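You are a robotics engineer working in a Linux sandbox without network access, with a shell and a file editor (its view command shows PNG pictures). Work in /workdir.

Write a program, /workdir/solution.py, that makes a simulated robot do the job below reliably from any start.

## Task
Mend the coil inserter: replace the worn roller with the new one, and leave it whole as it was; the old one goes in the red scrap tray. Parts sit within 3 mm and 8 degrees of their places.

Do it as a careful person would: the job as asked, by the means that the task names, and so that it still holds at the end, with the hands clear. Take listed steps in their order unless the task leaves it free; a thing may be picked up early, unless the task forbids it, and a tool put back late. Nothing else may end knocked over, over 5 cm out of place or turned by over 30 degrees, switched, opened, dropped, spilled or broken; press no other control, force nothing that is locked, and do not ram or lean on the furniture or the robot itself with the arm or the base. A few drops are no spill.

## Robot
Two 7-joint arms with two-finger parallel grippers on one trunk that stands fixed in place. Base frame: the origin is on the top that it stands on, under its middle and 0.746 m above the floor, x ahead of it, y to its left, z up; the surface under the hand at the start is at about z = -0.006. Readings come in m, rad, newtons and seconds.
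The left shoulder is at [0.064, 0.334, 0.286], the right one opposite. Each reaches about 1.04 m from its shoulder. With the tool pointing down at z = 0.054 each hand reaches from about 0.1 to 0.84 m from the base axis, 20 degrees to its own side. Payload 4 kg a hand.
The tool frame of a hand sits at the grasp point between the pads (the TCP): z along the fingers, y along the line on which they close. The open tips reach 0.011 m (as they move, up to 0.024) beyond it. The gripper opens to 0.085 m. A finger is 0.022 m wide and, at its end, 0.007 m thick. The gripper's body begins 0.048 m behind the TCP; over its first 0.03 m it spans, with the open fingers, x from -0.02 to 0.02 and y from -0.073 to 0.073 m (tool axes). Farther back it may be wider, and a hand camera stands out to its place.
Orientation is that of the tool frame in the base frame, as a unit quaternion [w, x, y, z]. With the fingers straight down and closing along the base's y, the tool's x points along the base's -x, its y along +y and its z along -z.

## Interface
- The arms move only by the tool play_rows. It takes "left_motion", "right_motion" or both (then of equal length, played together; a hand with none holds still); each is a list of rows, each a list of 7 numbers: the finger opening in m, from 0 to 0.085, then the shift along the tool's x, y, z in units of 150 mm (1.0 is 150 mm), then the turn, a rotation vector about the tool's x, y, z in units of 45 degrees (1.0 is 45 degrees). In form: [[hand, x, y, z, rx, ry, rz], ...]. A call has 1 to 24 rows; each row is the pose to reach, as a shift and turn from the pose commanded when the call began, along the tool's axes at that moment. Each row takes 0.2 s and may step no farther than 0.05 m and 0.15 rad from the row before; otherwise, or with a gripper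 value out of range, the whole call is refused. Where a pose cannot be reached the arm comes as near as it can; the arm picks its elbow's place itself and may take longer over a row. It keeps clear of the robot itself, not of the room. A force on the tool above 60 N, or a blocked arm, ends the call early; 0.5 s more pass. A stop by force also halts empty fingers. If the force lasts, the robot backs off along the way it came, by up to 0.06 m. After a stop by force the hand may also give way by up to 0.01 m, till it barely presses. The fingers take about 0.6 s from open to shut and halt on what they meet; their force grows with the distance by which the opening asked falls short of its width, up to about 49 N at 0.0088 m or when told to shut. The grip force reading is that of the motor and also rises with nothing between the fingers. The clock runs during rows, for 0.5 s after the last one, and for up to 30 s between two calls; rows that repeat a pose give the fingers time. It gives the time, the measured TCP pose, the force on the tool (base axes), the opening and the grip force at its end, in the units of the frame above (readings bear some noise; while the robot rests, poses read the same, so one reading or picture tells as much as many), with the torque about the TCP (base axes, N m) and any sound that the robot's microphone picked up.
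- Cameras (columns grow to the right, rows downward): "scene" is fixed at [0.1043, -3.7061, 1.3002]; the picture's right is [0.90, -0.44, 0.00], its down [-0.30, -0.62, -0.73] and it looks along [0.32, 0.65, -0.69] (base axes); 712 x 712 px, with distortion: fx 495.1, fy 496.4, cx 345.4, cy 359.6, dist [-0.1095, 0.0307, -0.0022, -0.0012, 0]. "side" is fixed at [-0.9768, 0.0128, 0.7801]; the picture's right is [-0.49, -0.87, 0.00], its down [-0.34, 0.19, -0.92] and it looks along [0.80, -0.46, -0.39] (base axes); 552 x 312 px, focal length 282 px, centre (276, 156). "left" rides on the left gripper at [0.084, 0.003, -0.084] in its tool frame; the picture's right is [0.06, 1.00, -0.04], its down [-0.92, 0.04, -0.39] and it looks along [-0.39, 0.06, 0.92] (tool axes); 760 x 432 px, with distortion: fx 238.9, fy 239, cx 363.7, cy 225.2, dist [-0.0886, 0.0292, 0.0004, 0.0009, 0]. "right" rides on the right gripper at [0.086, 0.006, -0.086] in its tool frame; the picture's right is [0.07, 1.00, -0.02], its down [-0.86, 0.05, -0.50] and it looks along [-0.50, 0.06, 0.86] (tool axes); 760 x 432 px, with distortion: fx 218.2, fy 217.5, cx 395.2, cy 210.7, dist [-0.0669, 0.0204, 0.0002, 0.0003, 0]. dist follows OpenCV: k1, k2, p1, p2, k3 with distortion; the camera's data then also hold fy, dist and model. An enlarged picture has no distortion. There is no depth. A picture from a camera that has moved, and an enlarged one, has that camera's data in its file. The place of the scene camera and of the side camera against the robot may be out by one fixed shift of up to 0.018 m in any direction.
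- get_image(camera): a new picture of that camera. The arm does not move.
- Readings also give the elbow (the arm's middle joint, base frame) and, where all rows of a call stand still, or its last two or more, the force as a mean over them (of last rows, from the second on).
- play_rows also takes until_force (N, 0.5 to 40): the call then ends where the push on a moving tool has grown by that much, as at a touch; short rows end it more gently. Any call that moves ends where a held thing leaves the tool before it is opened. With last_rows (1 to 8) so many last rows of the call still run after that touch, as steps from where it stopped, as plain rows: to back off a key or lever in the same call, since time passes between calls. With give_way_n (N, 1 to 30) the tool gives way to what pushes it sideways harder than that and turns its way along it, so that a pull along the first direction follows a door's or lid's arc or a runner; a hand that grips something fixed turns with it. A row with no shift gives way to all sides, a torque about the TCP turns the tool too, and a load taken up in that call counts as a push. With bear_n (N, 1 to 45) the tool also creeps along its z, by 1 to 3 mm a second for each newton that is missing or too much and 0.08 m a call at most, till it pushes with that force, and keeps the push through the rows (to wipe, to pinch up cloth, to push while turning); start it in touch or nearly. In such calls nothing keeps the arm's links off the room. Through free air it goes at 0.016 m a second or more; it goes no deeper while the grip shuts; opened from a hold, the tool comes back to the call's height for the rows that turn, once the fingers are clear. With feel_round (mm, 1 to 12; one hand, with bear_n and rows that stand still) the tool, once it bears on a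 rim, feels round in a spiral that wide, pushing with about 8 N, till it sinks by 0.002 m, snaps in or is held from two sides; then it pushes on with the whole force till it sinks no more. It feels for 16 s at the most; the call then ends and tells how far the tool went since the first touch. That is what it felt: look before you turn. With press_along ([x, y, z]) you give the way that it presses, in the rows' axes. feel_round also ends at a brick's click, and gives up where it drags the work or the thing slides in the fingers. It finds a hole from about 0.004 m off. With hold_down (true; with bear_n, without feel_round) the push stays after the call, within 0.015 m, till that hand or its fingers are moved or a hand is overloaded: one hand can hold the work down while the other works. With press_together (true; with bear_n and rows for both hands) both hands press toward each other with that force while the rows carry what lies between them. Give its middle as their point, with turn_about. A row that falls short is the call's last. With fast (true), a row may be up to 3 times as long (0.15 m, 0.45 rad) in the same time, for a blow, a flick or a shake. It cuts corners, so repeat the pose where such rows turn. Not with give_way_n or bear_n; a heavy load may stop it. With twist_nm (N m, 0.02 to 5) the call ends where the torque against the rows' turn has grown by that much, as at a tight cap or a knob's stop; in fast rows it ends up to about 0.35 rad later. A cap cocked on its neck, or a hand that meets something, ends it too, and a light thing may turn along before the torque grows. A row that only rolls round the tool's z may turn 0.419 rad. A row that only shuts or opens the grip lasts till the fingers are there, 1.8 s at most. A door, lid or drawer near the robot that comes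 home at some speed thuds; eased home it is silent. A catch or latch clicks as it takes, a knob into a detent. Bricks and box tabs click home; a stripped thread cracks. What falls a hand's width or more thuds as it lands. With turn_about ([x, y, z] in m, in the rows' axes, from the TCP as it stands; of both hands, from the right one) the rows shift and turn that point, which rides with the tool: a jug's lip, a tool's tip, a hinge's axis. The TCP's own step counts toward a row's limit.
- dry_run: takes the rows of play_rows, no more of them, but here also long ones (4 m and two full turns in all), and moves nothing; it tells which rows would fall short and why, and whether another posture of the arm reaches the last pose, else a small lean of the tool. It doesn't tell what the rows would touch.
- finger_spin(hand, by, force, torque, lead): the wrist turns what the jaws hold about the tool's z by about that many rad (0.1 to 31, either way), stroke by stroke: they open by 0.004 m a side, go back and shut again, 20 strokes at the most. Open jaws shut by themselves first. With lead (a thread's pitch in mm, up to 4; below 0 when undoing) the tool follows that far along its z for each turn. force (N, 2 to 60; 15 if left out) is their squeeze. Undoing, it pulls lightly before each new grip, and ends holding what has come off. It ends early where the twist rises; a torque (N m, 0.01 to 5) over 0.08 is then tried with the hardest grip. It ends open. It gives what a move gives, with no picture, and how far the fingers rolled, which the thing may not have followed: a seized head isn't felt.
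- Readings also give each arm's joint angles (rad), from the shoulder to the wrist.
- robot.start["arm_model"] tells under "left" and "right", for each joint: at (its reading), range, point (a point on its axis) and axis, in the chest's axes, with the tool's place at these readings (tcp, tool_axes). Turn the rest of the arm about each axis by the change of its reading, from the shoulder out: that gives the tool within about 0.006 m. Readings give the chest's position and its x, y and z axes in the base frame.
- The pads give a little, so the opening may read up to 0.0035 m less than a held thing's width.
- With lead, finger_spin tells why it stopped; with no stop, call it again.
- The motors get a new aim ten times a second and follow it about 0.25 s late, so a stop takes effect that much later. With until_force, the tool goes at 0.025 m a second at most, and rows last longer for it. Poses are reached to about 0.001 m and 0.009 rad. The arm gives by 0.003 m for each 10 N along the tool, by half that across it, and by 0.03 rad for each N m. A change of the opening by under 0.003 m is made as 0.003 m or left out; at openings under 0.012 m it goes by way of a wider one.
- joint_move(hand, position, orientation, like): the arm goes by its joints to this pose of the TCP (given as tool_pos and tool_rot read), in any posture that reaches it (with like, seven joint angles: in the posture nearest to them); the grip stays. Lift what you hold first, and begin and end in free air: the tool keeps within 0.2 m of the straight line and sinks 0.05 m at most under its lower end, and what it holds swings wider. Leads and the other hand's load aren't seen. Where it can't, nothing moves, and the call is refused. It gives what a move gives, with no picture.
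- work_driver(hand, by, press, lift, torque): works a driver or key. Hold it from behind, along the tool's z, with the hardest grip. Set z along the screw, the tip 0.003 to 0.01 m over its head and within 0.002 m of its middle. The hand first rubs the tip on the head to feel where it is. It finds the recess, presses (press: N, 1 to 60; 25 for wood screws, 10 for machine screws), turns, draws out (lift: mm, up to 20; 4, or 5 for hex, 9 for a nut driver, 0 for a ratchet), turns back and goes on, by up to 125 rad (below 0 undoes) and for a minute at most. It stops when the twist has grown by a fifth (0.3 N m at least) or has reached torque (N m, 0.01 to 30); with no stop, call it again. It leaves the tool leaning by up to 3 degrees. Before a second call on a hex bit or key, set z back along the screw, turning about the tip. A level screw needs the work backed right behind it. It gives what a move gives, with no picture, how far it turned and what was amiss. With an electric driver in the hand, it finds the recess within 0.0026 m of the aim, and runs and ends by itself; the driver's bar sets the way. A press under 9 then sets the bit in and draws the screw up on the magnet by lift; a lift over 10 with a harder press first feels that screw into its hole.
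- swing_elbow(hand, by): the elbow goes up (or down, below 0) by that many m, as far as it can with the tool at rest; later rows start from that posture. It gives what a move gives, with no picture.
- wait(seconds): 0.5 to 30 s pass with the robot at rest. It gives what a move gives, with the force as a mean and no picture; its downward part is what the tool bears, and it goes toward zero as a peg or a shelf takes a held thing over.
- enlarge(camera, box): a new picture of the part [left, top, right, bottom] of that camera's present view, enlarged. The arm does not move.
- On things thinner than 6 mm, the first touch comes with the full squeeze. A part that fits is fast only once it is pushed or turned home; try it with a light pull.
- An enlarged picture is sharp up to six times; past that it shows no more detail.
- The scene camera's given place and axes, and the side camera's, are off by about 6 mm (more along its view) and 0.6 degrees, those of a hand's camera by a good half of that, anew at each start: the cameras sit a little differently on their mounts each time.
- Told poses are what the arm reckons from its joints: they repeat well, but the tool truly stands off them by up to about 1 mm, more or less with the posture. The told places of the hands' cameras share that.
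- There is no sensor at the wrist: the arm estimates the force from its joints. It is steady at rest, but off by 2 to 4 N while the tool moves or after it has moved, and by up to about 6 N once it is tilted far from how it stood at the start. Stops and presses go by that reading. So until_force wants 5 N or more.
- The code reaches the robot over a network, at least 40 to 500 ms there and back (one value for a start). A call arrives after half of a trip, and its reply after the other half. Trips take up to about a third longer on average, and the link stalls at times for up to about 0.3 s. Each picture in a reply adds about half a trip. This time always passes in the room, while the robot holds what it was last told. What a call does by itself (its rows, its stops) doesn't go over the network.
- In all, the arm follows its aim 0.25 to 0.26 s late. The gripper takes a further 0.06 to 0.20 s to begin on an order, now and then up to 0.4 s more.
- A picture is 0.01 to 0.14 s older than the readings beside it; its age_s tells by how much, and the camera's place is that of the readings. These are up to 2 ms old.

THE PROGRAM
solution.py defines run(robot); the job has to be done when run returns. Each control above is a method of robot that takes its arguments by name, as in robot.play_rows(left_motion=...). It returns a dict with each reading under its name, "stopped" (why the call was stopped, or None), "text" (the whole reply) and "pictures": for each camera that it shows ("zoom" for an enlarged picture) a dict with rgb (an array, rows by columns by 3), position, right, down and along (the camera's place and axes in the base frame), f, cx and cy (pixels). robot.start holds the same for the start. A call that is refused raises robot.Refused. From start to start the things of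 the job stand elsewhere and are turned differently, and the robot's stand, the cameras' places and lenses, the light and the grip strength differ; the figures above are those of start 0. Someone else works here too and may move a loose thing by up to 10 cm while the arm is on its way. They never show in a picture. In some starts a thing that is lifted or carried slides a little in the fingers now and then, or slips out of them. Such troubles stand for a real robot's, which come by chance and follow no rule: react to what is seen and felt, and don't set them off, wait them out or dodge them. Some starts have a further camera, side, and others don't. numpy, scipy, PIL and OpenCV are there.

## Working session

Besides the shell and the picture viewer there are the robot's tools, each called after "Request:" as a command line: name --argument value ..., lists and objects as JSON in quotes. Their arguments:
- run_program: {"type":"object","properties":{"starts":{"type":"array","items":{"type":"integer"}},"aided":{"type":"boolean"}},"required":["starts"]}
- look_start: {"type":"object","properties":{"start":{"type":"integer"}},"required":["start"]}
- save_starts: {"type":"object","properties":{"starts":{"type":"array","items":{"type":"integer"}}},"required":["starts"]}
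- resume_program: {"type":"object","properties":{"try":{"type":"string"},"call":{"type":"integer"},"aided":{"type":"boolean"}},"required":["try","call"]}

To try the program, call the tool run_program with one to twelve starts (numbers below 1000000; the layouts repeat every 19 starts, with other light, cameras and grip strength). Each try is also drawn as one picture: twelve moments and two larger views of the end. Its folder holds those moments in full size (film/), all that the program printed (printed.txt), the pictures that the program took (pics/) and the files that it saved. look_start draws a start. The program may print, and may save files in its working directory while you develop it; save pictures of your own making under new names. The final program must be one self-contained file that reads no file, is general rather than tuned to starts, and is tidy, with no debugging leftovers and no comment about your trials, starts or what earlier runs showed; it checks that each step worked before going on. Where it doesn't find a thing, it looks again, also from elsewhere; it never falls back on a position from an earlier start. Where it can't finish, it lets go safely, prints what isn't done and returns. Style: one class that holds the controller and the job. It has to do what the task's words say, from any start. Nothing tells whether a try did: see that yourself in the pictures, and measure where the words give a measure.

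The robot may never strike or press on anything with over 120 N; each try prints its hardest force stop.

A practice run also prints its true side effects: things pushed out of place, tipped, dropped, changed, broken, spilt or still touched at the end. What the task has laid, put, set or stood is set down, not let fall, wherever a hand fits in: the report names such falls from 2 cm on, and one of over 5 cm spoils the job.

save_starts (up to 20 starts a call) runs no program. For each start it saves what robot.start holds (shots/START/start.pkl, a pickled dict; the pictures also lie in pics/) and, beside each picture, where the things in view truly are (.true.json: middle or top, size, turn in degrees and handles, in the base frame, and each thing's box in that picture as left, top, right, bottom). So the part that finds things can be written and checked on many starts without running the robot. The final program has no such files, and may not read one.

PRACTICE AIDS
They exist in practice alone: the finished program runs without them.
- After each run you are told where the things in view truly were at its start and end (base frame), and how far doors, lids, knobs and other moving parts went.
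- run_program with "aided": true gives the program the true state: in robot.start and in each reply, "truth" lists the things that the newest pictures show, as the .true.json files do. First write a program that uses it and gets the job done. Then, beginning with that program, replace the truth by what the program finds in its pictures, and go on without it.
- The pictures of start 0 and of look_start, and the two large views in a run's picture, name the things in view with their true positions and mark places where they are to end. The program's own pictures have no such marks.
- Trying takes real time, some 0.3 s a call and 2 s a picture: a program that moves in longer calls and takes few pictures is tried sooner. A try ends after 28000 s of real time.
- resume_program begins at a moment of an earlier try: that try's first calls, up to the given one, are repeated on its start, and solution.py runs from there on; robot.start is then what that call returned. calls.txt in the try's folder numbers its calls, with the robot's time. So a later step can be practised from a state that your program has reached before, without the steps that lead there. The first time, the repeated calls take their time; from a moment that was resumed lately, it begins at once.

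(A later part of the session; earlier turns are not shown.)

```bash
cd /workdir && sed -n 501,1000p dev/job.py
```

```text
    def match(self, part, view, pose, play, depth):
        """Fit a loose part that lies within play of the pose, and within depth along the sight."""
        if part is self.tray:
            grow = 0.12 if part.pose is None else 0.04
            return fit([view], TRAY, pose, part.size, (2 * play, play, 0), (0, 0, 10 * play),
                       [(grow, 0, 0), (0, grow, 0)])
        tilt = 10 * depth
        found = self.fit_part(part, view, pose, (1.5 * play, play, depth),
                              (0, tilt, 0.1) if part.roller else (tilt, tilt, 0.2),
                              facing(pose[:3, 3] - view.eye, pose[:3, 0]))
        found.pose = self.settled(part, found.pose, view.eye)
        found.support *= self.likelihood(part, found.pose)
        return found

    def likelihood(self, part, pose):
        """How credible it is that a part lies at that pose, from 0 to 1."""
        gap = self.above_bench(part, pose)
        if self.in_machine(part, pose) or not -0.001 < gap < 0.11:
            return 0.0
        if part.seated or part.roller:
            return 1.0
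        at_rest = max(frame(turn=rest)[2] @ pose[2] for rest in CLIP_RESTS) > 0.985
        return 0.88 + 0.06 * at_rest + 0.06 * (gap < 0.001)

    def on_sight_line(self, view, spot, heights):
        return [sighted_at(view.eye, spot[:3, 3], self.bench + height) for height in heights]

    def known_clip(self, view, spot):
        return any(in_line(view.eye, spot, clip.pose) for clip in self.clips if not clip.astray)

    def leads(self, part, view, centre):
        """Poses at which the view suggests the part, the likeliest first."""
        radius, heights = view.eye[2] - self.bench, (0.025, 0.065, 0.1) if part.roller else (0.016,)
        spots = [(score, spot) for height in heights for score, spot in
                 scan(view, (*centre[:2], self.bench + height), radius, part.tint, part.detector, 30)
                 if apply(inv(self.machine), spot[:3, 3])[1] < LEAFLET_LINE]
        if part.shape is CLIP:
            spots = [clip_guesses(view, self.on_sight_line(view, spot, (0.012, 0.06)), self.scale,
                                  CLIP_RESTS)[0]
                     for _, spot in spots
                     if distance(spot, part.pose) < CLIP_RANGE and not self.known_clip(view, spot)]
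        leads = []
        for _, spot in sorted(spots, key=lambda lead: -lead[0]):
            if not any(in_line(view.eye, spot, lead) for lead in leads):
                leads.append(spot)
        return leads[:5]

    def examine(self, part, view, spot):
        """Fits of the part to what the view shows at a spot, the best first."""
        if part.shape is CLIP:
            centres = self.on_sight_line(view, spot, (0.01, 0.025, 0.05, 0.075, 0.1))
            fits = [self.match(part, view, pose, 0.002, 0.016)
                    for tilts in (CLIP_RESTS, CLIP_SLANTS)
                    for _, pose in clip_guesses(view, centres, self.scale, tilts)]
        elif part.roller:
            centres = self.on_sight_line(view, spot, (0.025, 0.055, 0.085))
            fits = [self.match(part, view, pose, 0.012, 0.02)
                    for pose in roller_guesses(view, centres, spot[:3, 0])]
        else:
            fits = [self.match(part, view, self.on_bench(part, spot), 0.012, 0)]
        return sorted((one for one in fits if one.visible > 0.5), key=evidence, reverse=True)

    def sightings(self, part, point):
        """Look for the part around a point: for each thing that could be it, the good fits."""
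        sightings = []
        for spot in self.leads(part, self.look(), point):
            view = self.look(self.solids(part, spot), 0.025)
            fits = self.examine(part, view, spot)[:10]
            if not fits or part.shape is CLIP and self.known_clip(view, fits[0].pose):
                continue
            if fits[0].support > SURE_FIT:
                return [fits] + sightings
            missed = any(in_line(view.eye, fits[0].pose, miss) for miss in part.misses)
            if fits[0].support > FOUND_FIT and not missed:
                sightings.append(fits)
        return sorted(sightings, key=lambda fits: -fits[0].support)

    def locate(self, part):
        """Find a part that is astray. What looks like it has to do so from a second side, too."""
        if not part.astray:
            return
        places = [(apply(self.machine, (x, y, 0)), SURVEY_HEIGHT) for x, y in
                  ((0, -0.08), (0.22, -0.05), (-0.22, -0.08), (0, -0.22), (0, 0.1), (-0.4, -0.05),
                   (0.35, 0.02), (-0.2, 0.06), (-0.2, -0.22), (0.15, 0.04))]
        if part.pose is not None:
            places[:0] = [(part.pose[:3, 3], height) for height in (SEARCH_HEIGHT, SURVEY_HEIGHT)]
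        eye = None
        for point, height in places:
            if not self.hover(point, height, eye):
                continue
            eye = apply(self.tool(), self.arm.lens.eye)
            for fits in self.sightings(part, point):
                height = SURVEY_HEIGHT if part is self.tray else SEARCH_HEIGHT
                if not self.hover(fits[0].pose[:3, 3], height, eye):
                    continue
                view = self.look(self.solids(part, fits[0].pose), 0.03)
                _, found = max(((one, self.match(part, view, one.pose, 0.008, 0.012)) for one in fits),
                               key=lambda pair: evidence(pair[0]) * evidence(pair[1]))
                if found.support > FOUND_FIT and found.visible > 0.6:
                    part.pose, part.size, part.astray = found.pose, found.size, False
                    return
        raise LookupError(f"the {part.name} is nowhere to be seen")

    def sight(self, part):
        """Measure a part from close by; it has to be where it was last seen."""
        view = self.look(self.solids(part, part.pose))
        found = max((self.match(part, view, pose, 0.006, 0.005)
                     for pose in self.slides(part, part.pose)), key=evidence)
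        if found.support < GOOD_FIT:
            part.misses.append(part.pose)
            part.astray, part.seated = True, False
            raise RuntimeError(f"the {part.name} is not where it was")
        part.pose = found.pose

    def sight_load(self):
        """Measure how the held part lies between the fingers; tells whether it was made out."""
        part, tool = self.load, self.tool()
        view = self.look(self.solids(part, tool @ self.in_hand), 0.02)
        view.covers = view.covers[:1]
        shift, axes = (0.012, 0.001, 0.01), tool[:3, :3]
        found = max((self.fit_part(part, view, pose, shift, (0, 0.03, 0), axes)
                     for pose in self.slides(part, tool @ self.in_hand)), key=evidence)
        turned = self.fit_part(part, view, found.pose, shift, (0, 0.25, 0), axes)
        if turned.support > found.support + 0.06:
            found = turned
        if found.support > GOOD_FIT:
            self.in_hand = inv(tool) @ found.pose
        return found.support > GOOD_FIT

    def free_spots(self, clip):
        """Bare places within reach on the bench in front of the inserter, roomy and near first."""
        centre = self.work_area()
        self.chart(clip)
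        self.hover(centre, SEARCH_HEIGHT)
        image, valid, grid = plan_view(self.look(), centre, 0.3)
        shade = np.log(image)
        colour = shade - shade.mean(axis=2, keepdims=True)
        bare = valid & (self.ground(grid.reshape(-1, 3)).reshape(valid.shape) < self.bench + 0.001)
        middle = bare & (norm(grid - centre, axis=2) < 0.15)
        if not middle.any():
            return []
        bare &= norm(colour - np.median(colour[middle], axis=0), axis=2) < 0.13
        bare &= cv2.morphologyEx(shade.mean(axis=2), cv2.MORPH_GRADIENT, np.ones((3, 3))) < 0.25
        room = cv2.distanceTransform(np.pad(bare, 1).astype(np.uint8), cv2.DIST_L2, 5)
        room, grid = room[1:-1:10, 1:-1:10] * PLAN_STEP, grid[::10, ::10]
        merit = np.minimum(room, 0.06) - 0.1 * norm(grid - clip.pose[:3, 3], axis=2)
        merit[(room < 0.035) | (grid[..., 0] < 0.1) | (norm(grid[..., :2], axis=2) < 0.15)] = -1
        spots = []
        while len(spots) < 8 and merit.max() > -1:
            spot = grid[np.unravel_index(merit.argmax(), merit.shape)]
            merit[norm(grid - spot, axis=2) < 0.035] = -1
            poses = [hand_pose(spot + (0, 0, 0.04), yaw) for yaw in (0, 2.1, 4.2)]
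            if self.easiest(poses, self.arms, 0.3):
                spots.append(spot)
        return spots

    # ------------------------------------------------------------------------ handling

    def span(self, part, pose, line):
        """The middle of the part along a line, and its width there."""
        solids = self.solids(part, pose)
        along = (np.concatenate(solids[:1] if part.roller else solids) - pose[:3, 3]) @ line
        return pose[:3, 3] + line * (along.min() + along.max()) / 2, np.ptp(along)

    @staticmethod
    def grip_lines(part):
        """The lines on which the fingers can close on the part, each with its drawback."""
        if part.shape is CLIP:
            return zip(part.pose[:3, :3].T, (0.6, 0, 1))
        level = square_frame(part.pose[:3, 3], part.pose[:3, 0], (0, 0, 1))
        return [((level @ frame(turn=(roll, 0, 0)))[:3, 1], 0)
                for roll in np.radians(range(-36, 37, 12))]

    def place_fingers(self, part, pose, width):
        """Where a hand, turned as in the pose, has most room on the part; also its drawback."""
        pose = pose @ frame((0, 0, (0.008 if part.roller else 0.0045) - fingertip(width)))
        pads = np.concatenate([solid for solid, _ in pad_shape(width + FINGER_PLAY)])
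        floor = self.bench + self.above_bench(part, part.pose)
        short = max(0, floor + 0.003 - apply(pose, pads)[:, 2].min()) / -pose[2, 2]
        stride = 0.02 * part.pose[:3, 0] if part.roller else 0.003 * pose[:3, 0]
        options = []
        for along, back in itertools.product(range(-2, 3), (0, 0.004) if part.roller else (0,)):
            grasp = frame(along * stride) @ pose @ frame((0, 0, -max(short, back)))
            drawback = 0.12 * abs(along) + 50 * back
            options.append((drawback + 100 * self.intrusion(grasp, width + FINGER_PLAY),
                            drawback, grasp))
        return min(options, key=lambda option: option[0])[1:]

    def grasps(self, part):
        """Ways to take the part by two opposite sides: cost, arm, tool pose and width."""
        for (line, cost), side, pitch in itertools.product(
                self.grip_lines(part), (1, -1), np.radians(range(-64, 65, 8))):
            middle, width = self.span(part, part.pose, line)
            x, y, z = side * line
            pose = hand_pose(middle, np.arctan2(-x, y), np.arctan2(z, np.hypot(x, y)), pitch)
            slant = abs(pose[:3, 2] @ part.pose[:3, 0]) if part.roller else 0
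            if pose[2, 2] < -0.4 and slant < 0.43:
                drawback, grasp = self.place_fingers(part, pose, width)
                for arm in self.arms:
                    strain = self.strain(arm, grasp, width + FINGER_PLAY)
                    yield cost + drawback + strain, arm, grasp, width

    def plan_grasp(self, part, goals):
        """The arm, grasp and width with which the part is easiest to bring to one of the goals."""
        self.chart(part)
        least, best = np.inf, None
        for cost, arm, grasp, width in sorted(self.grasps(part), key=lambda option: option[0]):
            if cost >= least:
                break
            in_hand = inv(grasp) @ part.pose
            cost += min((self.effort(arm, part, in_hand, goal) for goal in goals), default=np.inf)
            if cost < least:
                least, best = cost, (arm, grasp, width)
        return best

    def drag_clear(self, part):
        """Put the fingertips on top of a part that is hemmed in, and drag it to the free side."""
        points = np.linspace(part.pose[:3, 3], self.solids(part, part.pose)[0], 4).reshape(-1, 3)
        ways = [np.array((np.cos(way), np.sin(way), 0)) for way in np.arange(16) * np.pi / 8]
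        shift = (self.work_area() - part.pose[:3, 3]) * (0.1, 0.1, 0)
        shift -= sum(way * self.ground(points + 0.03 * way).mean() for way in ways)
        opening = 0.016 if part.roller else 0.0
        top = part.pose[2, 3] + ROLLER_RADIUS if part.roller else points[:, 2].max()
        poses = [hand_pose((*part.pose[:2, 3], top), heading(part.pose) + yaw, 0, pitch)
                 @ frame((0, 0, -fingertip(opening))) for pitch in (0, -0.2, 0.2)
                 for yaw in np.radians(range(0, 360, 180 if part.roller else 30))]
        choice = self.easiest(poses, self.arms, opening=opening)
        if choice is None:
            raise LookupError(f"the {part.name} is out of reach")
        arm, pose = choice
        self.switch_to(arm)
        arm.opening = opening
        self.travel(raised(pose, 0.02))
        self.lower(pose, 0.01)
        part.astray = True
        pressed = raised(self.arm.aim, -0.002)
        self.drive([frame(0.004 * k * shift / norm(shift)) @ pressed for k in range(8)])

    def take(self, part, goals):
        """Pick the part up so that it can go to one of the goals, unless it is in the hand."""
        if self.load:
            return
        plan = self.plan_grasp(part, goals)
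        if plan is None:
            self.bumps.clear()
            if not part.seated:
                self.drag_clear(part)
            raise RuntimeError(f"the fingers had no room at the {part.name}")
        arm, grasp, width = plan
        in_hand = inv(grasp) @ part.pose
        self.switch_to(arm)
        arm.opening = width + FINGER_PLAY
        self.travel(self.above(grasp, 0.08))
        if part.seated:
            self.sight_machine()
        else:
            self.sight(part)
        self.close_on(part, part.pose @ inv(in_hand), width)
        lowest = self.tool()[2, 3]
        if part.seated:
            self.rise(0.036, 0.004)
        else:
            self.rise(0.024, 0.005, LIFT)
        if self.tool()[2, 3] < lowest + 0.015:
            raise RuntimeError(f"the {part.name} doesn't come free")
        part.seated = False
        self.bumps.clear()

    def close_on(self, part, grasp, width):
        """Lower the fingers round the part, shut them and make sure of what they hold."""
        self.travel(self.above(grasp, 0.035))
        if self.lower(grasp, 0) > 0.003:
            tips = [solid[:8] for solid in gripper_solids(width + FINGER_PLAY)[1::2]]
            self.bumps += [apply(self.tool(), tip) for tip in tips]
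            raise RuntimeError(f"something is in the way of the {part.name}")
        self.fingers(0)
        self.load, self.in_hand = part, inv(grasp) @ part.pose
        self.in_hand[1, 3] -= self.span(part, self.in_hand, np.array((0, 1, 0)))[0][1]
        if not (-0.0045 < self.reading("gripper_width") - width < 0.003
                and (part.seated or self.sight_load())):
            self.load, part.astray = None, not part.seated
            self.fingers(width + FINGER_PLAY)
            raise RuntimeError(f"the fingers missed the {part.name}")

    def release(self):
        """Open the fingers a little and lift them off the part."""
        part, self.load = self.load, None
        part.pose = self.tool() @ self.in_hand
        self.fingers(self.reading("gripper_width") + 0.008)
        self.rise(0.03, 0.01)
        self.arm.opening = 0.06
        self.rise(0.05)

    def carry(self, goals, height):
        """Bring the held part above the goal that is easiest to reach; returns its number."""
        costs = [self.effort(self.arm, self.load, self.in_hand, goal) for goal in goals]
        if min(costs, default=np.inf) == np.inf:
            raise RuntimeError(f"the {self.load.name} can't be brought to its place")
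        choice = np.argmin(costs)
        self.travel(raised(goals[choice] @ inv(self.in_hand), height))
        return choice

    def bring_down(self, goal, height, slack):
        """Line the held part up at that height above the goal and lower it till it rests there."""
        self.sight_load()
        pose = goal @ inv(self.in_hand)
        self.travel(raised(pose, height))
        if abs(self.lower(pose, slack + 0.003)) > slack:
            raise RuntimeError(f"the {self.load.name} doesn't come to rest where it should")

    def put_back(self):
        """Set a held part down where it was taken from."""
        if self.load:
            self.sight_load()
            pose = self.load.pose @ inv(self.in_hand)
            self.travel(raised(pose, 0.04))
            self.lower(pose, 0.02)
            self.release()

    def insert(self, part, height):
        """Take a part and lower it into its seat, lining both up from just above it."""
        self.take(part, self.ways_round(part, self.seat(part)))
        choice = self.carry(self.ways_round(part, self.seat(part)), height + 0.03)
        self.sight_machine()
        self.sounds.clear()
        self.bring_down(self.ways_round(part, self.seat(part))[choice], height, 0.004)

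    def snapped(self):
        heard = " ".join(self.sounds)
        return max(heard.rfind("snap"), heard.rfind("click")) > heard.rfind("pop")

    def press_home(self, clip):
        """Push on a clip in its seat with the shut fingertips, harder and harder till it snaps."""
        top = apply(self.seat(clip), (0, 0, CAP[:, 2].max() * self.scale))
        pose = hand_pose(top, *hand_angles(self.arm.aim)) @ frame((0, 0, -fingertip(0)))
        self.fingers(0)
        self.travel(raised(pose, 0.012))
        if abs(self.lower(pose, 0.006)) < 0.005:
            while (not self.snapped() and self.reading("wrist_force")[2] < HARDEST_PUSH
                   and distance(self.tool(), pose) < 0.006 and distance(self.arm.aim, pose) < 0.04):
                self.rise(-np.interp(self.reading("wrist_force")[2], (15, 45), (0.004, 0.002)))
        self.rise(pose[2, 3] + 0.02 - self.arm.aim[2, 3], 0.005)
        self.arm.opening = 0.06
        self.rise(0.05)

    def check_seated(self, part):
        """Look at a part that was let go in its seat."""
        part.pose, part.seated = self.seat(part), True
        self.sight(part)
        if distance(part.pose, self.seat(part)) > 0.006:
            raise RuntimeError(f"the {part.name} sits off its place")

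    # ------------------------------------------------------------------------ steps

    def get_ready(self):
        for arm in self.arms:
            self.arm = arm
            self.stand_by()
            self.calibrate_camera()

    def find_loose_things(self):
        for arm in self.arms:
            self.switch_to(arm)
        self.locate(self.new)
        self.locate(self.tray)

    def clip_places(self, clip):
        """Poses on the bare bench: upright ones, and others from which a clip can be turned up."""
        def easiest_spots(arm, hand):
            costs = [self.strain(arm, raised(spot, 0.02) @ hand @ frame((0, 0, -0.02)))
                     for spot in spots]
            return [spots[k] for k in np.argsort(costs)[:6] if costs[k] < np.inf]

        spots = [frame(spot, (0, 0, heading(self.machine) + yaw))
                 for spot in self.free_spots(clip) for yaw in np.arange(8) * np.pi / 4]
        places = list(spots)
        for rest, arm, down in itertools.product(
                CLIP_RESTS[1:], self.arms, (FINGERS_DOWN, FINGERS_DOWN @ HALF_TURN)):
            lean = frame(turn=np.minimum(rest / 2, np.pi / 4))
            if easiest_spots(arm, inv(lean) @ down):
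                places += [spot @ frame(turn=rest) for spot in easiest_spots(arm, lean @ down)]
        return [self.on_bench(clip, place) for place in places]

    def stand_clip(self, clip):
        """Stand a clip on its tongue on the bench; a fallen one is turned up in stages."""
        for _ in range(4):
            self.locate(clip)
            if not (self.load or clip.pose[2, 2] < 0.99 or self.in_tray(clip)
                    or self.above_bench(clip, clip.pose) > 0.003):
                return
            goals = self.clip_places(clip)
            self.take(clip, goals)
            goal = goals[self.carry(goals, 0.035)]
            self.bring_down(goal, 0.025, 0.008)
            self.release()
            clip.pose = goal
            self.sight(clip)
        raise RuntimeError("the clip doesn't stay upright")

    def pull_clip(self, clip):
        """Take a clip off. One that falls in beside the roller waits till the roller is out."""
        self.locate(clip)
        if self.load or not DECK_HEIGHT < clip.pose[2, 3] - self.bench < AXLE_HEIGHT:
            self.stand_clip(clip)

    def tray_goals(self):
        middle = raised(self.on_bench(self.worn, self.tray.pose), TRAY_FLOOR)
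        return self.ways_round(self.worn, middle)

    def scrap_worn_roller(self):
        self.tray.astray |= self.worn.astray
        self.locate(self.worn)
        self.locate(self.tray)
        if self.load or not self.in_tray(self.worn):
            self.take(self.worn, self.tray_goals())
            choice = self.carry(self.tray_goals(), 0.04)
            self.sight(self.tray)
            self.bring_down(self.tray_goals()[choice], 0.04, 0.006)
            self.release()
        self.hover(self.tray.pose[:3, 3], SEARCH_HEIGHT)
        self.sight(self.tray)
        self.sight(self.worn)
        if not self.in_tray(self.worn):
            raise RuntimeError("the worn roller doesn't lie in the tray")

    def fit_new_roller(self):
        self.locate(self.new)
        self.insert(self.new, 0.04)
        self.release()
        self.check_seated(self.new)

    def refit_clip(self, clip):
        if not self.load or clip.pose[2, 2] < 0.99:
            self.stand_clip(clip)
        self.insert(clip, 0.018)
        self.release()
        self.check_seated(clip)
        if not self.snapped():
            self.press_home(clip)
            self.check_seated(clip)
        if not self.snapped():
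            raise RuntimeError("the clip doesn't snap in")

    def back_off(self):
        """Lift the hand after a setback. A load that is caught on something is left there."""
        self.arm.aim = self.tool()
        height = max(0.001, self.passing_height(self.arm.aim) - self.arm.aim[2, 3])
        if not self.load:
            self.rise(height, 0.01)
        elif self.rise(height, 0.005, LIFT):
            self.release()

    def persist(self, step, *parts):
        """Do a step, and again after a setback; a grip that keeps failing is taken anew."""
        for attempt in range(TRIES):
            try:
                if attempt:
                    self.back_off()
                if attempt % 3 == 0:
                    self.put_back()
                return step(*parts)
            except (RuntimeError, self.robot.Refused) as setback:
                print(f"Trying again: {setback}")
        raise LookupError("it went wrong too often")

    def withdraw(self):
        """Set down whatever is still held and bring the hand clear."""
        try:
            self.persist(self.put_back)
            self.persist(self.stand_by)
        except LookupError:
            print("Not done: drawing the hand back.")

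    def run(self):
        first, second = self.clips
        steps = [("check the cameras", self.get_ready),
                 ("find the inserter", self.find_machine),
                 ("find the new roller and the tray", self.find_loose_things),
                 ("pull the first clip", self.pull_clip, first),
                 ("pull the second clip", self.pull_clip, second),
                 ("lay the worn roller in the scrap tray", self.scrap_worn_roller),
                 ("have the first clip ready", self.stand_clip, first),
                 ("have the second clip ready", self.stand_clip, second),
                 ("fit the new roller", self.fit_new_roller),
                 ("refit the first clip", self.refit_clip, first),
                 ("refit the second clip", self.refit_clip, second)]
        try:
            while steps:
                self.persist(*steps[0][1:])
                del steps[0]
            print("The new roller is in, both clips are home and the worn roller is in the tray.")
        except LookupError as reason:
            print(f"Stopped: {reason}. Not done:", "; ".join(step[0] for step in steps))
        self.withdraw()


def run(robot):
    RollerChange(robot).run()
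```

```bash
cd /workdir && cat dev/wrap.py dev/mk.sh dev/s2.sh dev/after.sh dev/ov.py dev/drop.py dev/mkd.sh dev/ed.py; df -h /workdir; du -sh runs
```

```text
# ---- development logging only
import builtins as _b, pickle as _pk, sys as _sys, time as _time, traceback as _tb
np.set_printoptions(precision=4, suppress=True, linewidth=220)
_LOG = open('log.txt', 'w')
_G = SimpleNamespace(n=0, calls=0, truth=None, job=None, seen={}, fits=0)
def _log(*a): _b.print(*a, file=_LOG, flush=True)
def print(*a):
    _log('PRINT', *a)
    if not str(a[0]).startswith('Trying'): _b.print(*[str(x)[:40] for x in a])
def _stack():
    f = _sys._getframe(2); s = []
    while f:
        if f.f_code.co_name in RollerChange.__dict__ and f.f_code.co_name not in ('run', 'persist', 'drive'): s.append(f.f_code.co_name)
        f = f.f_back
    return '/'.join(s[::-1])
class _Proxy:
    def __init__(s, r): s._r = r; s.start = r.start; s.Refused = r.Refused
    def __getattr__(s, name):
        fn = getattr(s._r, name)
        def call(**kw):
            r = fn(**kw)
            if name != 'dry_run': _G.calls += 1
            if name in ('get_image', 'enlarge'):
                _G.n += 1; _G.truth = r.get('truth')
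                for t in _G.truth or []:
                    if t['name'] in ('new roller', 'worn roller', 'bearing clip', 'red scrap tray'):
                        k = (tuple(np.round(np.array(t['centre']) / .004)), round(t['yaw'] / 4))
                        L = _G.seen.setdefault(t['name'], [])
                        if _G.job.load and norm(t['centre'] - _G.job.tool()[:3, 3]) < .045:
                            _log('      INHAND', t['name'], (apply(inv(_G.job.tool()), t['centre']) * 1e3).round(1), t['yaw'], t['tilt'])
                        elif not any(norm(np.subtract(t['centre'], c)) < .003 for c in L[-3:]):
                            L.append(t['centre']); _log('      TRUTH', t['name'], t['centre'], t['yaw'], t['tilt'])
            elif 'time' in r:
                h = _G.job.arm.name
                _G.heard = r.get('heard')
                ex = {k: v for k, v in r.items() if not k.startswith(('left_', 'right_', 'chest', 'left joints', 'right joints', 'stopped ')) and k not in ('text', 'time', 'truth', 'pictures', 'stops so far') and v}
                if 'as was asked' in (ex.get('stopped') or ''): ex['stopped'] = 'TOUCH'
                if name == 'swing_elbow': ex = {}
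                q = r[h + '_joint angles']
                T = frame(r[h + '_tool_pos'], Rotation.from_quat(np.roll(r[h + '_tool_rot'], -1)).as_rotvec())
                _log(_G.calls, '%.0fs' % r['time'], _stack(), '' if name == 'play_rows' else name, h[0], r[h + '_tool_pos'], np.degrees(hand_angles(T)).round().astype(int), 'F', np.round(r[h + '_wrist_force']).astype(int), 'w', r[h + '_gripper_width'], 'g%.0f' % r[h + '_finger_force'], 'j3,7 %.1f %.1f' % (q[2], q[6]), 'dq', ','.join('%.1f' % x for x in q - _G.job.posture(_G.job.arm, T).joints), ex or '')
            return r
        return call
_fit = fit
def fit(views, shape, pose, size, shift, turn, *a, **k):
    t0 = _time.time(); r = _fit(views, shape, pose, size, shift, turn, *a, **k); job = _G.job
    name = 'bearing clip' if shape[0][0] is CAP else 'red scrap tray' if shape is TRAY else 'new roller' if shape[0] is NEW_ROLLER[0] else 'worn roller' if shape[0] is WORN_ROLLER[0] else 'machine' if len(shape) > 10 else 'pads'
    err = ''
    c = [np.array(t['centre']) for t in (_G.truth or []) if t['name'] == name] if name != 'machine' else _G.mach
    if c:
        p = apply(r.pose, (0, 0, -.006 * job.scale if name == 'bearing clip' else 0))
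        err = 'ERR %s' % (min((p - x for x in c), key=norm) * 1e3).round(1)
    _G.fits += 1
    if name == 'worn roller': err += ' g%.2f' % grooved(views[0], r.pose, size)
    _log('    fit', _G.fits, 'pic', _G.n, _stack().split('/')[-1], name, 'sup %.2f vis %.2f' % (r.support, r.visible), r.pose[:3, 3], 'moved', ((r.pose - pose)[:3, 3] * 1e3).round(1), '%.1fdeg' % np.degrees(angle(r.pose, pose)), 'size %.3f %.3f' % tuple(r.size[:2]) if (r.size != size).any() else '', err)
    _G.rec.append(dict(n=_G.fits, name=name, where=_stack(), views=[{**{x: y for x, y in vars(v).items() if x not in ('image', 'dx', 'dy')}} for v in views], shape=shape, pose=pose, size=size, args=(shift, turn, *a), kw=k, res=vars(r), truth=_G.truth))
    return r
_cv = camera_view
def camera_view(picture):
    v = _cv(picture)
    if _G.job is not None:
        v.n = _G.n; cv2.imwrite('p%03d.jpg' % _G.n, np.asarray(picture['rgb'])[..., ::-1], [cv2.IMWRITE_JPEG_QUALITY, 97, cv2.IMWRITE_JPEG_SAMPLING_FACTOR, cv2.IMWRITE_JPEG_SAMPLING_FACTOR_444])
    return v
_lk = RollerChange.look
def _look(self, *a, **k):
    v = _lk(self, *a, **k)
    _G.views[_G.n] = dict(view={x: y for x, y in vars(v).items() if x not in ('image', 'dx', 'dy')}, truth=_G.truth, where=_stack(), tool=self.tool(), machine=self.machine, scale=self.scale, bench=self.bench)
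    return v
RollerChange.look = _look
def run(robot):
    _G.rec = []; _G.views = {}
    _G.mach = [np.array(t['centre']) for t in robot.start.get('truth') or [] if t['name'] == 'worn roller']
    _G.job = RollerChange(_Proxy(robot))
    try: _hook(_G.job) if '_hook' in globals() else _G.job.run()
    except Exception: _log(_tb.format_exc()); raise
    finally:
        _pk.dump((_G.rec, _G.views), open('rec.pkl', 'wb')); _log('cpu', _time.process_time())
#!/bin/bash
cd /workdir; cat dev/head.py dev/job.py > dev/main.py; cat dev/main.py dev/wrap.py $1 > solution.py; python3 -c "import ast;ast.parse(open('solution.py').read())"
#!/bin/bash
for r in "$@"; do echo "$(basename $r): $(grep -E '^PRINT|Error' $r/log.txt | grep -v 'The new roller is in' | sed -E 's/PRINT (Trying again: )?//; s/FORCED DROP.*/FD/; s/the (bearing )?(clip|worn|new).* has slipped.*/slip-\2/' | cut -c1-50 | uniq -c | awk '{n=$1;$1="";printf "%s%s;",$0,(n>1?" x"n:"")}')"; done
#!/bin/bash
# after.sh RUN PATTERN N [NTH]: log lines after the NTH match, fits of the search thinned out
n=$(grep -nE "$2" runs/$1/log.txt | sed -n ${4:-1}p | cut -d: -f1)
tail -n +$((n-${B:-1})) runs/$1/log.txt | python3 -c "
import sys,re
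best=None
for l in list(sys.stdin)+['']:
    m=re.match(r' +fit \d+ pic (\d+) (?:match|fit_part) .* sup ([\d.]+)',l)
    if best and (not m or m[1]!=best[0]): print(best[2],end=''); best=None
    if m:
        if not best or float(m[2])>best[1]: best=(m[1],float(m[2]),l)
    else: print(l,end='')
" 2>/dev/null | sed -E 's/(refit_clip|pull_clip|scrap_worn_roller|fit_new_roller|get_ready|stand_clip|insert)\///g; s/j3,7 [-0-9.]+ [-0-9.]+( dq [-0-9.,]+)?//; s/ +/ /g; s/bearing clip/clip/; s/ roller//; s/moved \[[^]]*\] //; s/\[ /[/g' | head -$3 | cut -c1-${W:-150}
import sys,pickle; sys.path.insert(0,'/workdir/dev')
from main import *
def getview(R,d):
    v=SimpleNamespace(**d); im=cv2.imread(f'{R}/p%03d.jpg'%v.n)[...,::-1]; v.raw=im.copy()
    v.image=cv2.GaussianBlur(im.astype(np.float32),(0,0),.9); v.dx=cv2.Sobel(v.image,-1,1,0)/8; v.dy=cv2.Sobel(v.image,-1,0,1)/8; return v
def overlay(v,shape,pose,size,im=None,col=(0,255,0)):
    im=(255*(v.raw/255.)**.7).astype(np.uint8) if im is None else im
    S=[apply(pose,s*size) for s,_ in shape]; m,*_=outline(v,S)
    for p in project(v,mark_points(m,np.concatenate(S))): cv2.circle(im,tuple(int(round(x)) for x in p),1,col,-1)
    return im
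def sheet(ims,cols=2,W=760,out='/workdir/pics/v1.png'):
    L=[cv2.resize(i,(W,W*432//760),interpolation=cv2.INTER_AREA) for i in ims]; L+=[L[0]*0]*(-len(L)%cols)
    cv2.imwrite(out,np.vstack([np.hstack(L[k:k+cols]) for k in range(0,len(L),cols)])[...,::-1])
if __name__=='__main__':
    ims=[]
    for a in sys.argv[2:]:
        if '/' in a: R=a; rec,views=pickle.load(open(R+'/rec.pkl','rb')); continue
        if a[0]=='p':
            v=getview(R,views[int(a[1:])]['view']); im=(255*(v.raw/255.)**.7).astype(np.uint8); t=a
        else:
            r=rec[int(a)-1]; v=getview(R,r['views'][-1]); im=overlay(v,r['shape'],r['res']['pose'],r['res']['size']); t='%s %s %.2f'%(a,r['name'],r['res']['support'])
        cv2.putText(im,R.split('_')[-1]+' '+t,(5,22),0,.75,(255,255,0),2); ims.append(im)
    c=int(sys.argv[1]); sheet(ims,c,min(760,1500//c))

def _hook(job):
    rng = np.random.default_rng(int(abs(np.sum(job.state['pictures']['left']['rgb']))) + SEED)
    kinds = {'w': [job.worn], 'n': [job.new], 'c': job.clips}
    left = dict(DROPS)
    travel = RollerChange.travel
    def dropping(self, goal):
        kind = next((k for k, v in kinds.items() if any(self.load is p for p in v)), None)
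        if kind and left.get(kind) and _stack().endswith('carry') and rng.random() < CHANCE[kind]:
            left[kind] -= 1
            rows = self.route(goal)[1:]; k = int(rng.integers(0, len(rows)))
            self.drive(rows[:max(0, k - 3)])
            arm = self.arm
            steps = [inv(arm.aim) @ p for p in rows[max(0, k - 3):k + 1]]
            R = [np.r_[0, s[:3, 3] / .15, Rotation.from_matrix(s[:3, :3]).as_rotvec() / (np.pi / 4)].tolist() for s in steps]
            R[-1][0] = .06
            self.state = self.robot.play_rows(**{arm.name + '_motion': R}); arm.aim = arm.aim @ steps[-1]
            _log('PRINT FORCED DROP', self.load.name, k, len(rows))
            self.drive([arm.aim]); self.drive([arm.aim] * 3)
            self.lose_load()
        return travel(self, goal)
    RollerChange.travel = dropping
    job.run()
#!/bin/bash
# mkd.sh "w=2,n=1,c=0" SEED
cd /workdir; (echo; echo "DROPS = dict($1); SEED = $2; CHANCE = dict(w=1, n=1, c=${3:-0.5})"; cat dev/drop.py) > /tmp/hook.py; dev/mk.sh /tmp/hook.py
class F:
    def __init__(f,p): f.p='/workdir/dev/'+p; f.s=open(f.p).read()
    def rep(f,a,b,n=1):
        assert f.s.count(a)==n,(f.s.count(a),a); f.s=f.s.replace(a,b); open(f.p,'w').write(f.s)
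    def between(f,a,b,new):
        i=f.s.index(a); j=f.s.index(b,i); f.s=f.s[:i]+new+f.s[j:]; open(f.p,'w').write(f.s)
H=F('head.py'); J=F('job.py'); W=F('wrap.py')
Filesystem      Size  Used Avail Use% Mounted on
/dev/vda        252G  4.4G   77G   6% /
2.8G	runs
```

```bash
cd /workdir && B=8 W=190 dev/after.sh 018_start38 "in the way of the new" 90
```

```text
 fit 78 pic 36 fit_part new sup 0.67 vis 0.77 [0.2056 -0.2484 0.0123] 0.3deg ERR [29.6 -17.4 1.3]
95 144s take/close_on/travel l [0.1828, -0.2205, 0.0632] [148 12 0] F [0 0 2] w 0.0423 g0 
96 146s take/close_on/lower l [0.1795, -0.2251, 0.0435] [148 12 0] F [-2 0 3] w 0.0423 g0 {'stopped': 'TOUCH'}
97 147s take/close_on/lower l [0.1781, -0.2277, 0.043] [147 13 0] F [1 0 2] w 0.0429 g0 {'stopped': 'TOUCH'}
PRINT Trying again: something is in the way of the new
98 150s back_off/rise l [0.1925, -0.2052, 0.1613] [147 13 0] F [0 -1 1] w 0.0423 g0 
99 152s take/travel l [0.2208, -0.2346, 0.1083] [147 12 0] F [0 0 2] w 0.0423 g0 
 TRUTH new [0.102, -0.2, 0.011] 151.0 15
 fit 88 pic 37 fit_part new sup 0.58 vis 0.85 [0.1267 -0.2126 0.0127] 4.6deg ERR [24.7 -12.6 1.7]
PRINT Trying again: the new is not where it was
101 154s back_off/rise l [0.2266, -0.2248, 0.1615] [148 12 0] F [0 0 -1] w 0.0423 g0 
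102 158s locate/hover/switch_to/stand_by/travel l [0.2746, 0.2583, 0.3652] [70 0 0] F [2 -1 0] w 0.0423 g0 
103 161s locate/hover/travel r [0.176, -0.2872, 0.2523] [135 0 0] F [0 -2 1] w 0.0853 g0 {'right hand out of reach, approached as far as the arm can': "row 11 (row 11: the arm would meet the
104 162s locate/hover/travel r [0.1763, -0.2872, 0.2524] [135 0 0] F [1 -2 1] w 0.0853 g0 
105 163s locate/hover/travel/retrace r [0.1754, -0.286, 0.2523] [135 0 0] F [1 -1 0] w 0.0853 g0 {'right hand out of reach, approached as far as the arm can': "row 2 (row 2: the arm would me
106 164s locate/hover/travel/untangle/rise r [0.1753, -0.2863, 0.2535] [135 0 0] F [0 -2 0] w 0.0853 g0 
107 172s locate/hover/travel/untangle joint_move r [0.1754, -0.2858, 0.2531] [135 0 0] F [1 -2 -1] w 0.0853 g0 
PRINT Trying again: the arm fell short of its goal
108 173s back_off/rise r [0.1755, -0.2856, 0.2542] [135 0 0] F [1 -2 -1] w 0.0853 g0 
109 174s locate/hover/travel r [0.1773, -0.2298, 0.2273] [150 0 0] F [0 -1 1] w 0.0853 g0 
 fit 89 pic 39 fit_part new sup 0.96 vis 1.00 [0.102 -0.2009 0.0126] 1.2deg ERR [-0. -0.9 1.6]
112 178s locate/hover/travel r [0.1023, -0.2005, 0.2272] [180 0 0] F [1 -3 0] w 0.0853 g0 
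 fit 104 pic 40 fit_part new sup 0.90 vis 1.00 [0.1022 -0.2007 0.0123] 0.1deg ERR [0.2 -0.7 1.3]
114 179s take/switch_to/stand_by/travel r [0.1031, -0.2114, 0.2313] [-180 0 0] F [1 -1 1] w 0.0853 g0 {'right hand out of reach, approached as far as the arm can': "row 1 (row 1: the arm wou
115 180s take/switch_to/stand_by/travel r [0.1033, -0.2112, 0.2315] [-180 0 0] F [1 -1 0] w 0.0853 g0 
116 182s take/switch_to/stand_by/travel/retrace r [0.1023, -0.2012, 0.2261] [-180 0 0] F [1 -3 0] w 0.0853 g0 
PRINT Trying again: the arm fell short of its goal
117 182s back_off/rise r [0.1022, -0.2013, 0.2269] [-180 0 0] F [1 -2 1] w 0.0853 g0 
118 183s take/switch_to/stand_by/travel r [0.1032, -0.212, 0.2312] [-179 0 0] F [1 0 0] w 0.0853 g0 {'right hand out of reach, approached as far as the arm can': "row 1 (row 1: the arm would
119 184s take/switch_to/stand_by/travel r [0.1033, -0.2121, 0.2312] [-179 0 0] F [1 0 0] w 0.0853 g0 
120 186s take/switch_to/stand_by/travel/retrace r [0.1027, -0.2011, 0.2271] [-180 0 0] F [-1 -2 1] w 0.0853 g0 
PRINT Trying again: the arm fell short of its goal
121 186s back_off/rise r [0.1026, -0.2011, 0.228] [-180 0 0] F [-1 -2 0] w 0.0853 g0 
122 187s take/switch_to/stand_by/travel r [0.1036, -0.2116, 0.2324] [-179 0 0] F [1 0 0] w 0.0853 g0 {'right hand out of reach, approached as far as the arm can': "row 1 (row 1: the arm woul
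123 188s take/switch_to/stand_by/travel r [0.1036, -0.2115, 0.2324] [-179 0 0] F [1 0 0] w 0.0853 g0 
124 190s take/switch_to/stand_by/travel/retrace r [0.103, -0.2012, 0.2283] [-180 0 0] F [0 -3 0] w 0.0853 g0 
PRINT Trying again: the arm fell short of its goal
125 190s back_off/rise r [0.1031, -0.2014, 0.2295] [-180 0 0] F [0 -2 0] w 0.0853 g0 
126 191s take/switch_to/stand_by/travel r [0.103, -0.2117, 0.2329] [-179 0 0] F [0 -1 -1] w 0.0853 g0 {'right hand out of reach, approached as far as the arm can': "row 1 (row 1: the arm wou
127 192s take/switch_to/stand_by/travel r [0.1031, -0.2116, 0.2328] [-179 0 0] F [0 -1 0] w 0.0853 g0 
128 194s take/switch_to/stand_by/travel/retrace r [0.1038, -0.2015, 0.2294] [-180 0 0] F [1 -2 2] w 0.0853 g0 
PRINT Trying again: the arm fell short of its goal
129 194s back_off/rise r [0.1038, -0.2018, 0.2305] [-180 0 0] F [0 -1 1] w 0.0853 g0 
130 195s take/switch_to/stand_by/travel r [0.1042, -0.2133, 0.2357] [-179 0 0] F [0 -1 0] w 0.0853 g0 {'right hand out of reach, approached as far as the arm can': "row 1 (row 1: the arm wou
131 196s take/switch_to/stand_by/travel r [0.1043, -0.2131, 0.2356] [-179 0 0] F [0 -1 1] w 0.0853 g0 
132 198s take/switch_to/stand_by/travel/retrace r [0.1045, -0.2018, 0.2304] [-180 0 0] F [1 -3 1] w 0.0853 g0 
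PRINT Trying again: the arm fell short of its goal
133 199s back_off/rise r [0.1043, -0.2019, 0.2316] [-180 0 0] F [1 -2 1] w 0.0853 g0 
134 202s take/switch_to/stand_by/travel r [0.1342, -0.5472, 0.3654] [-160 0 0] F [0 -1 0] w 0.0853 g0 
135 205s take/switch_to/stand_by/travel swing_elbow r [0.1353, -0.547, 0.3652] [-160 0 0] F [1 0 0] w 0.0853 g0 
136 209s take/travel l [0.1123, -0.1835, 0.1086] [151 12 0] F [0 0 1] w 0.0423 g0 
 fit 114 pic 41 fit_part new sup 0.89 vis 1.00 [0.1018 -0.1992 0.0114] 0.3deg ERR [-0.2 0.8 0.4]
138 210s take/close_on/travel l [0.1081, -0.1895, 0.0629] [151 12 0] F [0 -1 2] w 0.0423 g0 
139 213s take/close_on/lower l [0.104, -0.1961, 0.0283] [151 12 0] F [-1 -1 1] w 0.0423 g0 
140 215s take/close_on/fingers l [0.1038, -0.1964, 0.0285] [151 12 0] F [-2 -1 1] w 0.0336 g40 
 INHAND new [0.2 -0. 18.9] 151.0 14
 fit 121 pic 42 fit_part new sup 0.84 vis 0.93 [0.1023 -0.1989 0.0112] 0.3deg ERR [0.3 1.1 1.2]
142 216s take/rise l [0.1045, -0.1965, 0.0521] [151 12 0] F [0 0 -1] w 0.0336 g40 
143 220s carry/travel l [0.292, -0.1431, 0.1431] [123 0 0] F [1 0 -2] w 0.0336 g40 
 INHAND new [-0.1 -0.1 18.1] 123.0 2
 fit 129 pic 43 sight_machine machine sup 0.96 vis 0.76 [0.2925 -0.1429 0.0568] 0.0deg ERR [1.5 0.1 1.8]
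 INHAND new [-0.1 -0.1 18.1] 123.0 2
 fit 130 pic 44 fit_part new sup 0.86 vis 0.93 [0.293 -0.1427 0.1259] 0.2deg ERR [1. 0.3 0.9]
146 222s bring_down/travel l [0.2914, -0.1431, 0.1135] [124 0 0] F [1 0 -1] w 0.0336 g40 
147 225s bring_down/lower l [0.2917, -0.1434, 0.0741] [124 0 0] F [1 0 -1] w 0.0336 g40 {'stopped': 'TOUCH'}
148 226s release/fingers l [0.2916, -0.1434, 0.0742] [124 0 0] F [1 0 2] w 0.0415 g0 
149 227s release/rise l [0.2917, -0.143, 0.1046] [124 0 0] F [1 0 -1] w 0.0415 g0 
150 228s release/rise l [0.2918, -0.1426, 0.1541] [124 0 0] F [2 0 -1] w 0.0603 g0 
 TRUTH new [0.292, -0.143, 0.055] 123.0 11
 fit 138 pic 45 fit_part new sup 0.98 vis 1.00 [0.2917 -0.1418 0.0555] 0.1deg ERR [-0.3 1.2 0.5]
152 230s take/travel l [0.201, -0.1638, 0.1137] [124 0 0] F [0 1 1] w 0.0429 g0 
 fit 145 pic 46 fit_part clip sup 0.97 vis 1.00 [0.2006 -0.1639 0.0131] 0.8deg ERR [0.5 1.2 0.5]
154 231s take/close_on/travel l [0.201, -0.1643, 0.0696] [124 0 0] F [0 0 2] w 0.0429 g0 
155 234s take/close_on/lower l [0.2009, -0.1644, 0.0344] [124 0 0] F [0 -1 2] w 0.0423 g0 
156 236s take/close_on/fingers l [0.2009, -0.1644, 0.0346] [124 0 0] F [1 -1 2] w 0.0336 g41 
 INHAND clip [-0.3 -0.4 27.6] -57.0 0
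 fit 147 pic 47 fit_part clip sup 0.93 vis 1.00 [0.2009 -0.1632 0.012 ] 0.1deg ERR [-0.1 0.7 -0.6]
158 237s take/rise l [0.2015, -0.1643, 0.0584] [124 0 0] F [0 -1 0] w 0.0336 g40 
159 239s carry/travel l [0.2489, -0.077, 0.152] [124 0 0] F [1 0 1] w 0.0336 g40 
 INHAND clip [0. -0.1 28. ] -57.0 0
 fit 148 pic 48 sight_machine machine sup 0.99 vis 0.64 [0.2919 -0.1429 0.0563] 0.0deg ERR [0.9 0.1 1.3]
 INHAND clip [0. -0.1 28. ] -57.0 0
 fit 149 pic 49 fit_part clip sup 0.98 vis 1.00 [0.2487 -0.076 0.1291] 0.4deg ERR [-0.3 1. -0.5]
162 241s bring_down/travel l [0.2479, -0.0777, 0.1213] [124 0 0] F [-1 0 2] w 0.0336 g40 
163 244s bring_down/lower l [0.2485, -0.0775, 0.103] [124 0 0] F [0 -1 2] w 0.0336 g40 {'stopped': 'TOUCH'}
164 244s release/fingers l [0.2485, -0.0775, 0.1029] [124 0 0] F [0 -1 1] w 0.0415 g0 
165 246s release/rise l [0.248, -0.0774, 0.133] [124 0 0] F [0 -1 0] w 0.0415 g0 
166 247s release/rise l [0.2488, -0.0771, 0.1833] [124 0 0] F [1 -1 0] w 0.0603 g0 
 TRUTH clip [0.248, -0.077, 0.076] -57.0 0
 fit 151 pic 50 fit_part clip sup 0.90 vis 1.00 [0.2484 -0.0764 0.0817] 0.5deg ERR [0.3 0.6 0.1]
```

```bash
cd /workdir && B=6 W=190 dev/after.sh 018_start49 "in the way of the new" 24; echo; B=6 W=190 dev/after.sh 018_start39 "press_home" 30
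```

```text
 fit 70 pic 26 fit_part new sup 0.68 vis 0.75 [0.2364 0.2371 0.0125] 0.4deg ERR [30.4 10.1 0.5]
91 166s take/close_on/travel r [0.2054, 0.2294, 0.0677] [-163 0 0] F [1 1 -2] w 0.043 g0 
92 167s take/close_on/travel r [0.2054, 0.2293, 0.0676] [-163 0 0] F [1 1 -2] w 0.043 g0 
93 170s take/close_on/lower r [0.2061, 0.2296, 0.0331] [-163 0 0] F [2 2 -2] w 0.043 g0 
PRINT Trying again: something is in the way of the new
94 173s back_off/rise r [0.2052, 0.2289, 0.1608] [-163 0 0] F [0 2 -2] w 0.043 g0 
95 175s take/travel r [0.1726, 0.1962, 0.1082] [-162 -12 0] F [0 3 -1] w 0.043 g0 
 fit 73 pic 27 fit_part new sup 0.89 vis 1.00 [0.2057 0.2271 0.0112] 0.6deg ERR [-0.3 0.1 -0.8]
97 176s take/close_on/travel r [0.1706, 0.2047, 0.0623] [-162 -12 0] F [2 2 0] w 0.043 g0 
98 179s take/close_on/lower r [0.1692, 0.212, 0.0283] [-162 -12 0] F [1 2 -1] w 0.043 g0 
99 181s take/close_on/fingers r [0.1693, 0.2118, 0.0284] [-163 -12 0] F [1 1 -1] w 0.0336 g38 
 INHAND new [39.6 -0. 16.7] 17.0 139
 fit 80 pic 28 fit_part new sup 0.86 vis 0.89 [0.2057 0.2269 0.0122] 0.0deg ERR [-0.3 -0.1 0.2]
101 183s take/rise r [0.1688, 0.2117, 0.052] [-162 -12 0] F [2 -1 -5] w 0.0336 g38 
102 188s carry/travel r [0.3197, -0.0648, 0.1426] [-77 2 0] F [2 1 -4] w 0.0336 g37 
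 INHAND new [38.5 0.7 16.7] 103.0 153
 fit 88 pic 29 sight_machine machine sup 1.00 vis 0.72 [0.311 -0.0285 0.0578] 0.3deg ERR [-0. -0.5 0.8]
 INHAND new [38.5 0.7 16.7] 103.0 153
 fit 89 pic 30 fit_part new sup 0.84 vis 0.89 [0.3115 -0.0264 0.1266] 0.0deg ERR [-0.5 0.6 0.6]
105 190s bring_down/travel r [0.3193, -0.0667, 0.1132] [-77 2 0] F [3 2 -4] w 0.0336 g38 
106 194s bring_down/lower r [0.3195, -0.0665, 0.074] [-77 2 0] F [3 0 -2] w 0.0336 g38 {'stopped': 'TOUCH'}
107 195s release/fingers r [0.3196, -0.0664, 0.074] [-77 2 0] F [2 -1 0] w 0.0416 g0 
108 197s release/rise r [0.3182, -0.0665, 0.1034] [-77 2 0] F [1 0 -2] w 0.0416 g0 
109 198s release/rise r [0.3164, -0.0677, 0.1541] [-77 2 0] F [0 1 -2] w 0.0605 g0 

112 201s bring_down/lower l [0.3417, -0.0395, 0.1096] [85 0 -1] F [2 -1 1] w 0.0359 g50 {'stopped': 'TOUCH'}
113 203s release/fingers l [0.3397, -0.0405, 0.1099] [85 0 -1] F [0 -1 1] w 0.0437 g0 
114 204s release/rise l [0.3399, -0.0404, 0.1407] [85 0 -1] F [0 -2 -2] w 0.0437 g0 
115 205s release/rise l [0.3407, -0.0402, 0.1905] [86 0 -1] F [1 -1 -1] w 0.0595 g0 
 TRUTH clip [0.343, -0.039, 0.082] -95.0 0
 fit 103 pic 35 fit_part clip sup 0.97 vis 1.00 [0.3423 -0.0388 0.0884] 0.9deg ERR [-0.7 0.3 0.5]
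117 206s press_home/fingers l [0.3407, -0.0404, 0.1899] [85 0 -1] F [1 -2 -1] w 0.0 g41 
118 208s press_home/travel l [0.3397, -0.0395, 0.1321] [85 0 -1] F [0 -1 2] w 0.0 g41 
119 210s press_home/lower l [0.3399, -0.0399, 0.1197] [85 0 -1] F [0 -1 1] w 0.0 g41 {'stopped': 'TOUCH'}
120 211s press_home/rise l [0.3399, -0.04, 0.1195] [86 0 -1] F [-1 0 8] w 0.0 g41 
121 212s press_home/rise l [0.3399, -0.0401, 0.1194] [86 0 -1] F [-3 2 16] w 0.0 g41 
122 213s press_home/rise l [0.3399, -0.0403, 0.1193] [86 0 -1] F [-4 4 24] w 0.0 g41 
123 214s press_home/rise l [0.3399, -0.0404, 0.1193] [86 0 -1] F [-5 6 30] w 0.0 g41 
124 215s press_home/rise l [0.3396, -0.0398, 0.1183] [86 0 -1] F [-7 8 35] w 0.0 g41 {'heard': 'snap'}
125 217s press_home/rise l [0.3395, -0.04, 0.1399] [85 0 -1] F [-1 -1 0] w 0.0 g41 
126 218s press_home/rise l [0.34, -0.0397, 0.1905] [85 0 -1] F [0 -2 -1] w 0.0601 g0 
 fit 104 pic 36 fit_part clip sup 0.93 vis 1.00 [0.3419 -0.0391 0.0877] 0.5deg ERR [-1.2 -0.1 0.7]
128 220s take/travel l [0.2223, -0.1751, 0.1155] [86 0 0] F [1 -1 1] w 0.0452 g0 
 fit 105 pic 37 fit_part clip sup 1.00 vis 1.00 [0.2247 -0.1747 0.015 ] 0.7deg ERR [-0.4 0.3 -0. ]
130 222s take/close_on/travel l [0.2227, -0.1757, 0.0708] [86 0 0] F [0 -2 1] w 0.0452 g0 
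131 225s take/close_on/lower l [0.2225, -0.1754, 0.0355] [86 0 0] F [0 -2 1] w 0.0452 g0 
132 227s take/close_on/fingers l [0.2225, -0.1755, 0.0359] [86 0 0] F [0 -2 2] w 0.0364 g50 
 INHAND clip [-0.6 -0.5 26.9] -95.0 4
 fit 106 pic 38 fit_part clip sup 0.63 vis 1.00 [0.2226 -0.1735 0.0143] 0.5deg ERR [-0.4 1.5 -0.6]
134 229s take/rise l [0.2224, -0.1754, 0.0599] [86 0 0] F [0 -2 -1] w 0.0364 g51 
135 231s carry/travel l [0.3265, -0.2104, 0.1569] [85 0 -1] F [0 -1 0] w 0.0364 g50 
 INHAND clip [-1.1 -0.3 26.9] -95.0 4
 fit 108 pic 39 sight_machine machine sup 0.95 vis 0.46 [0.3353 -0.1249 0.0625] 0.0deg ERR [-0.7 -0.9 1.5]
 INHAND clip [-1.1 -0.3 26.9] -95.0 4
 fit 109 pic 40 fit_part clip sup 0.61 vis 1.00 [0.3266 -0.2082 0.1353] 0.2deg ERR [-0.4 0.9 -0.7]
```

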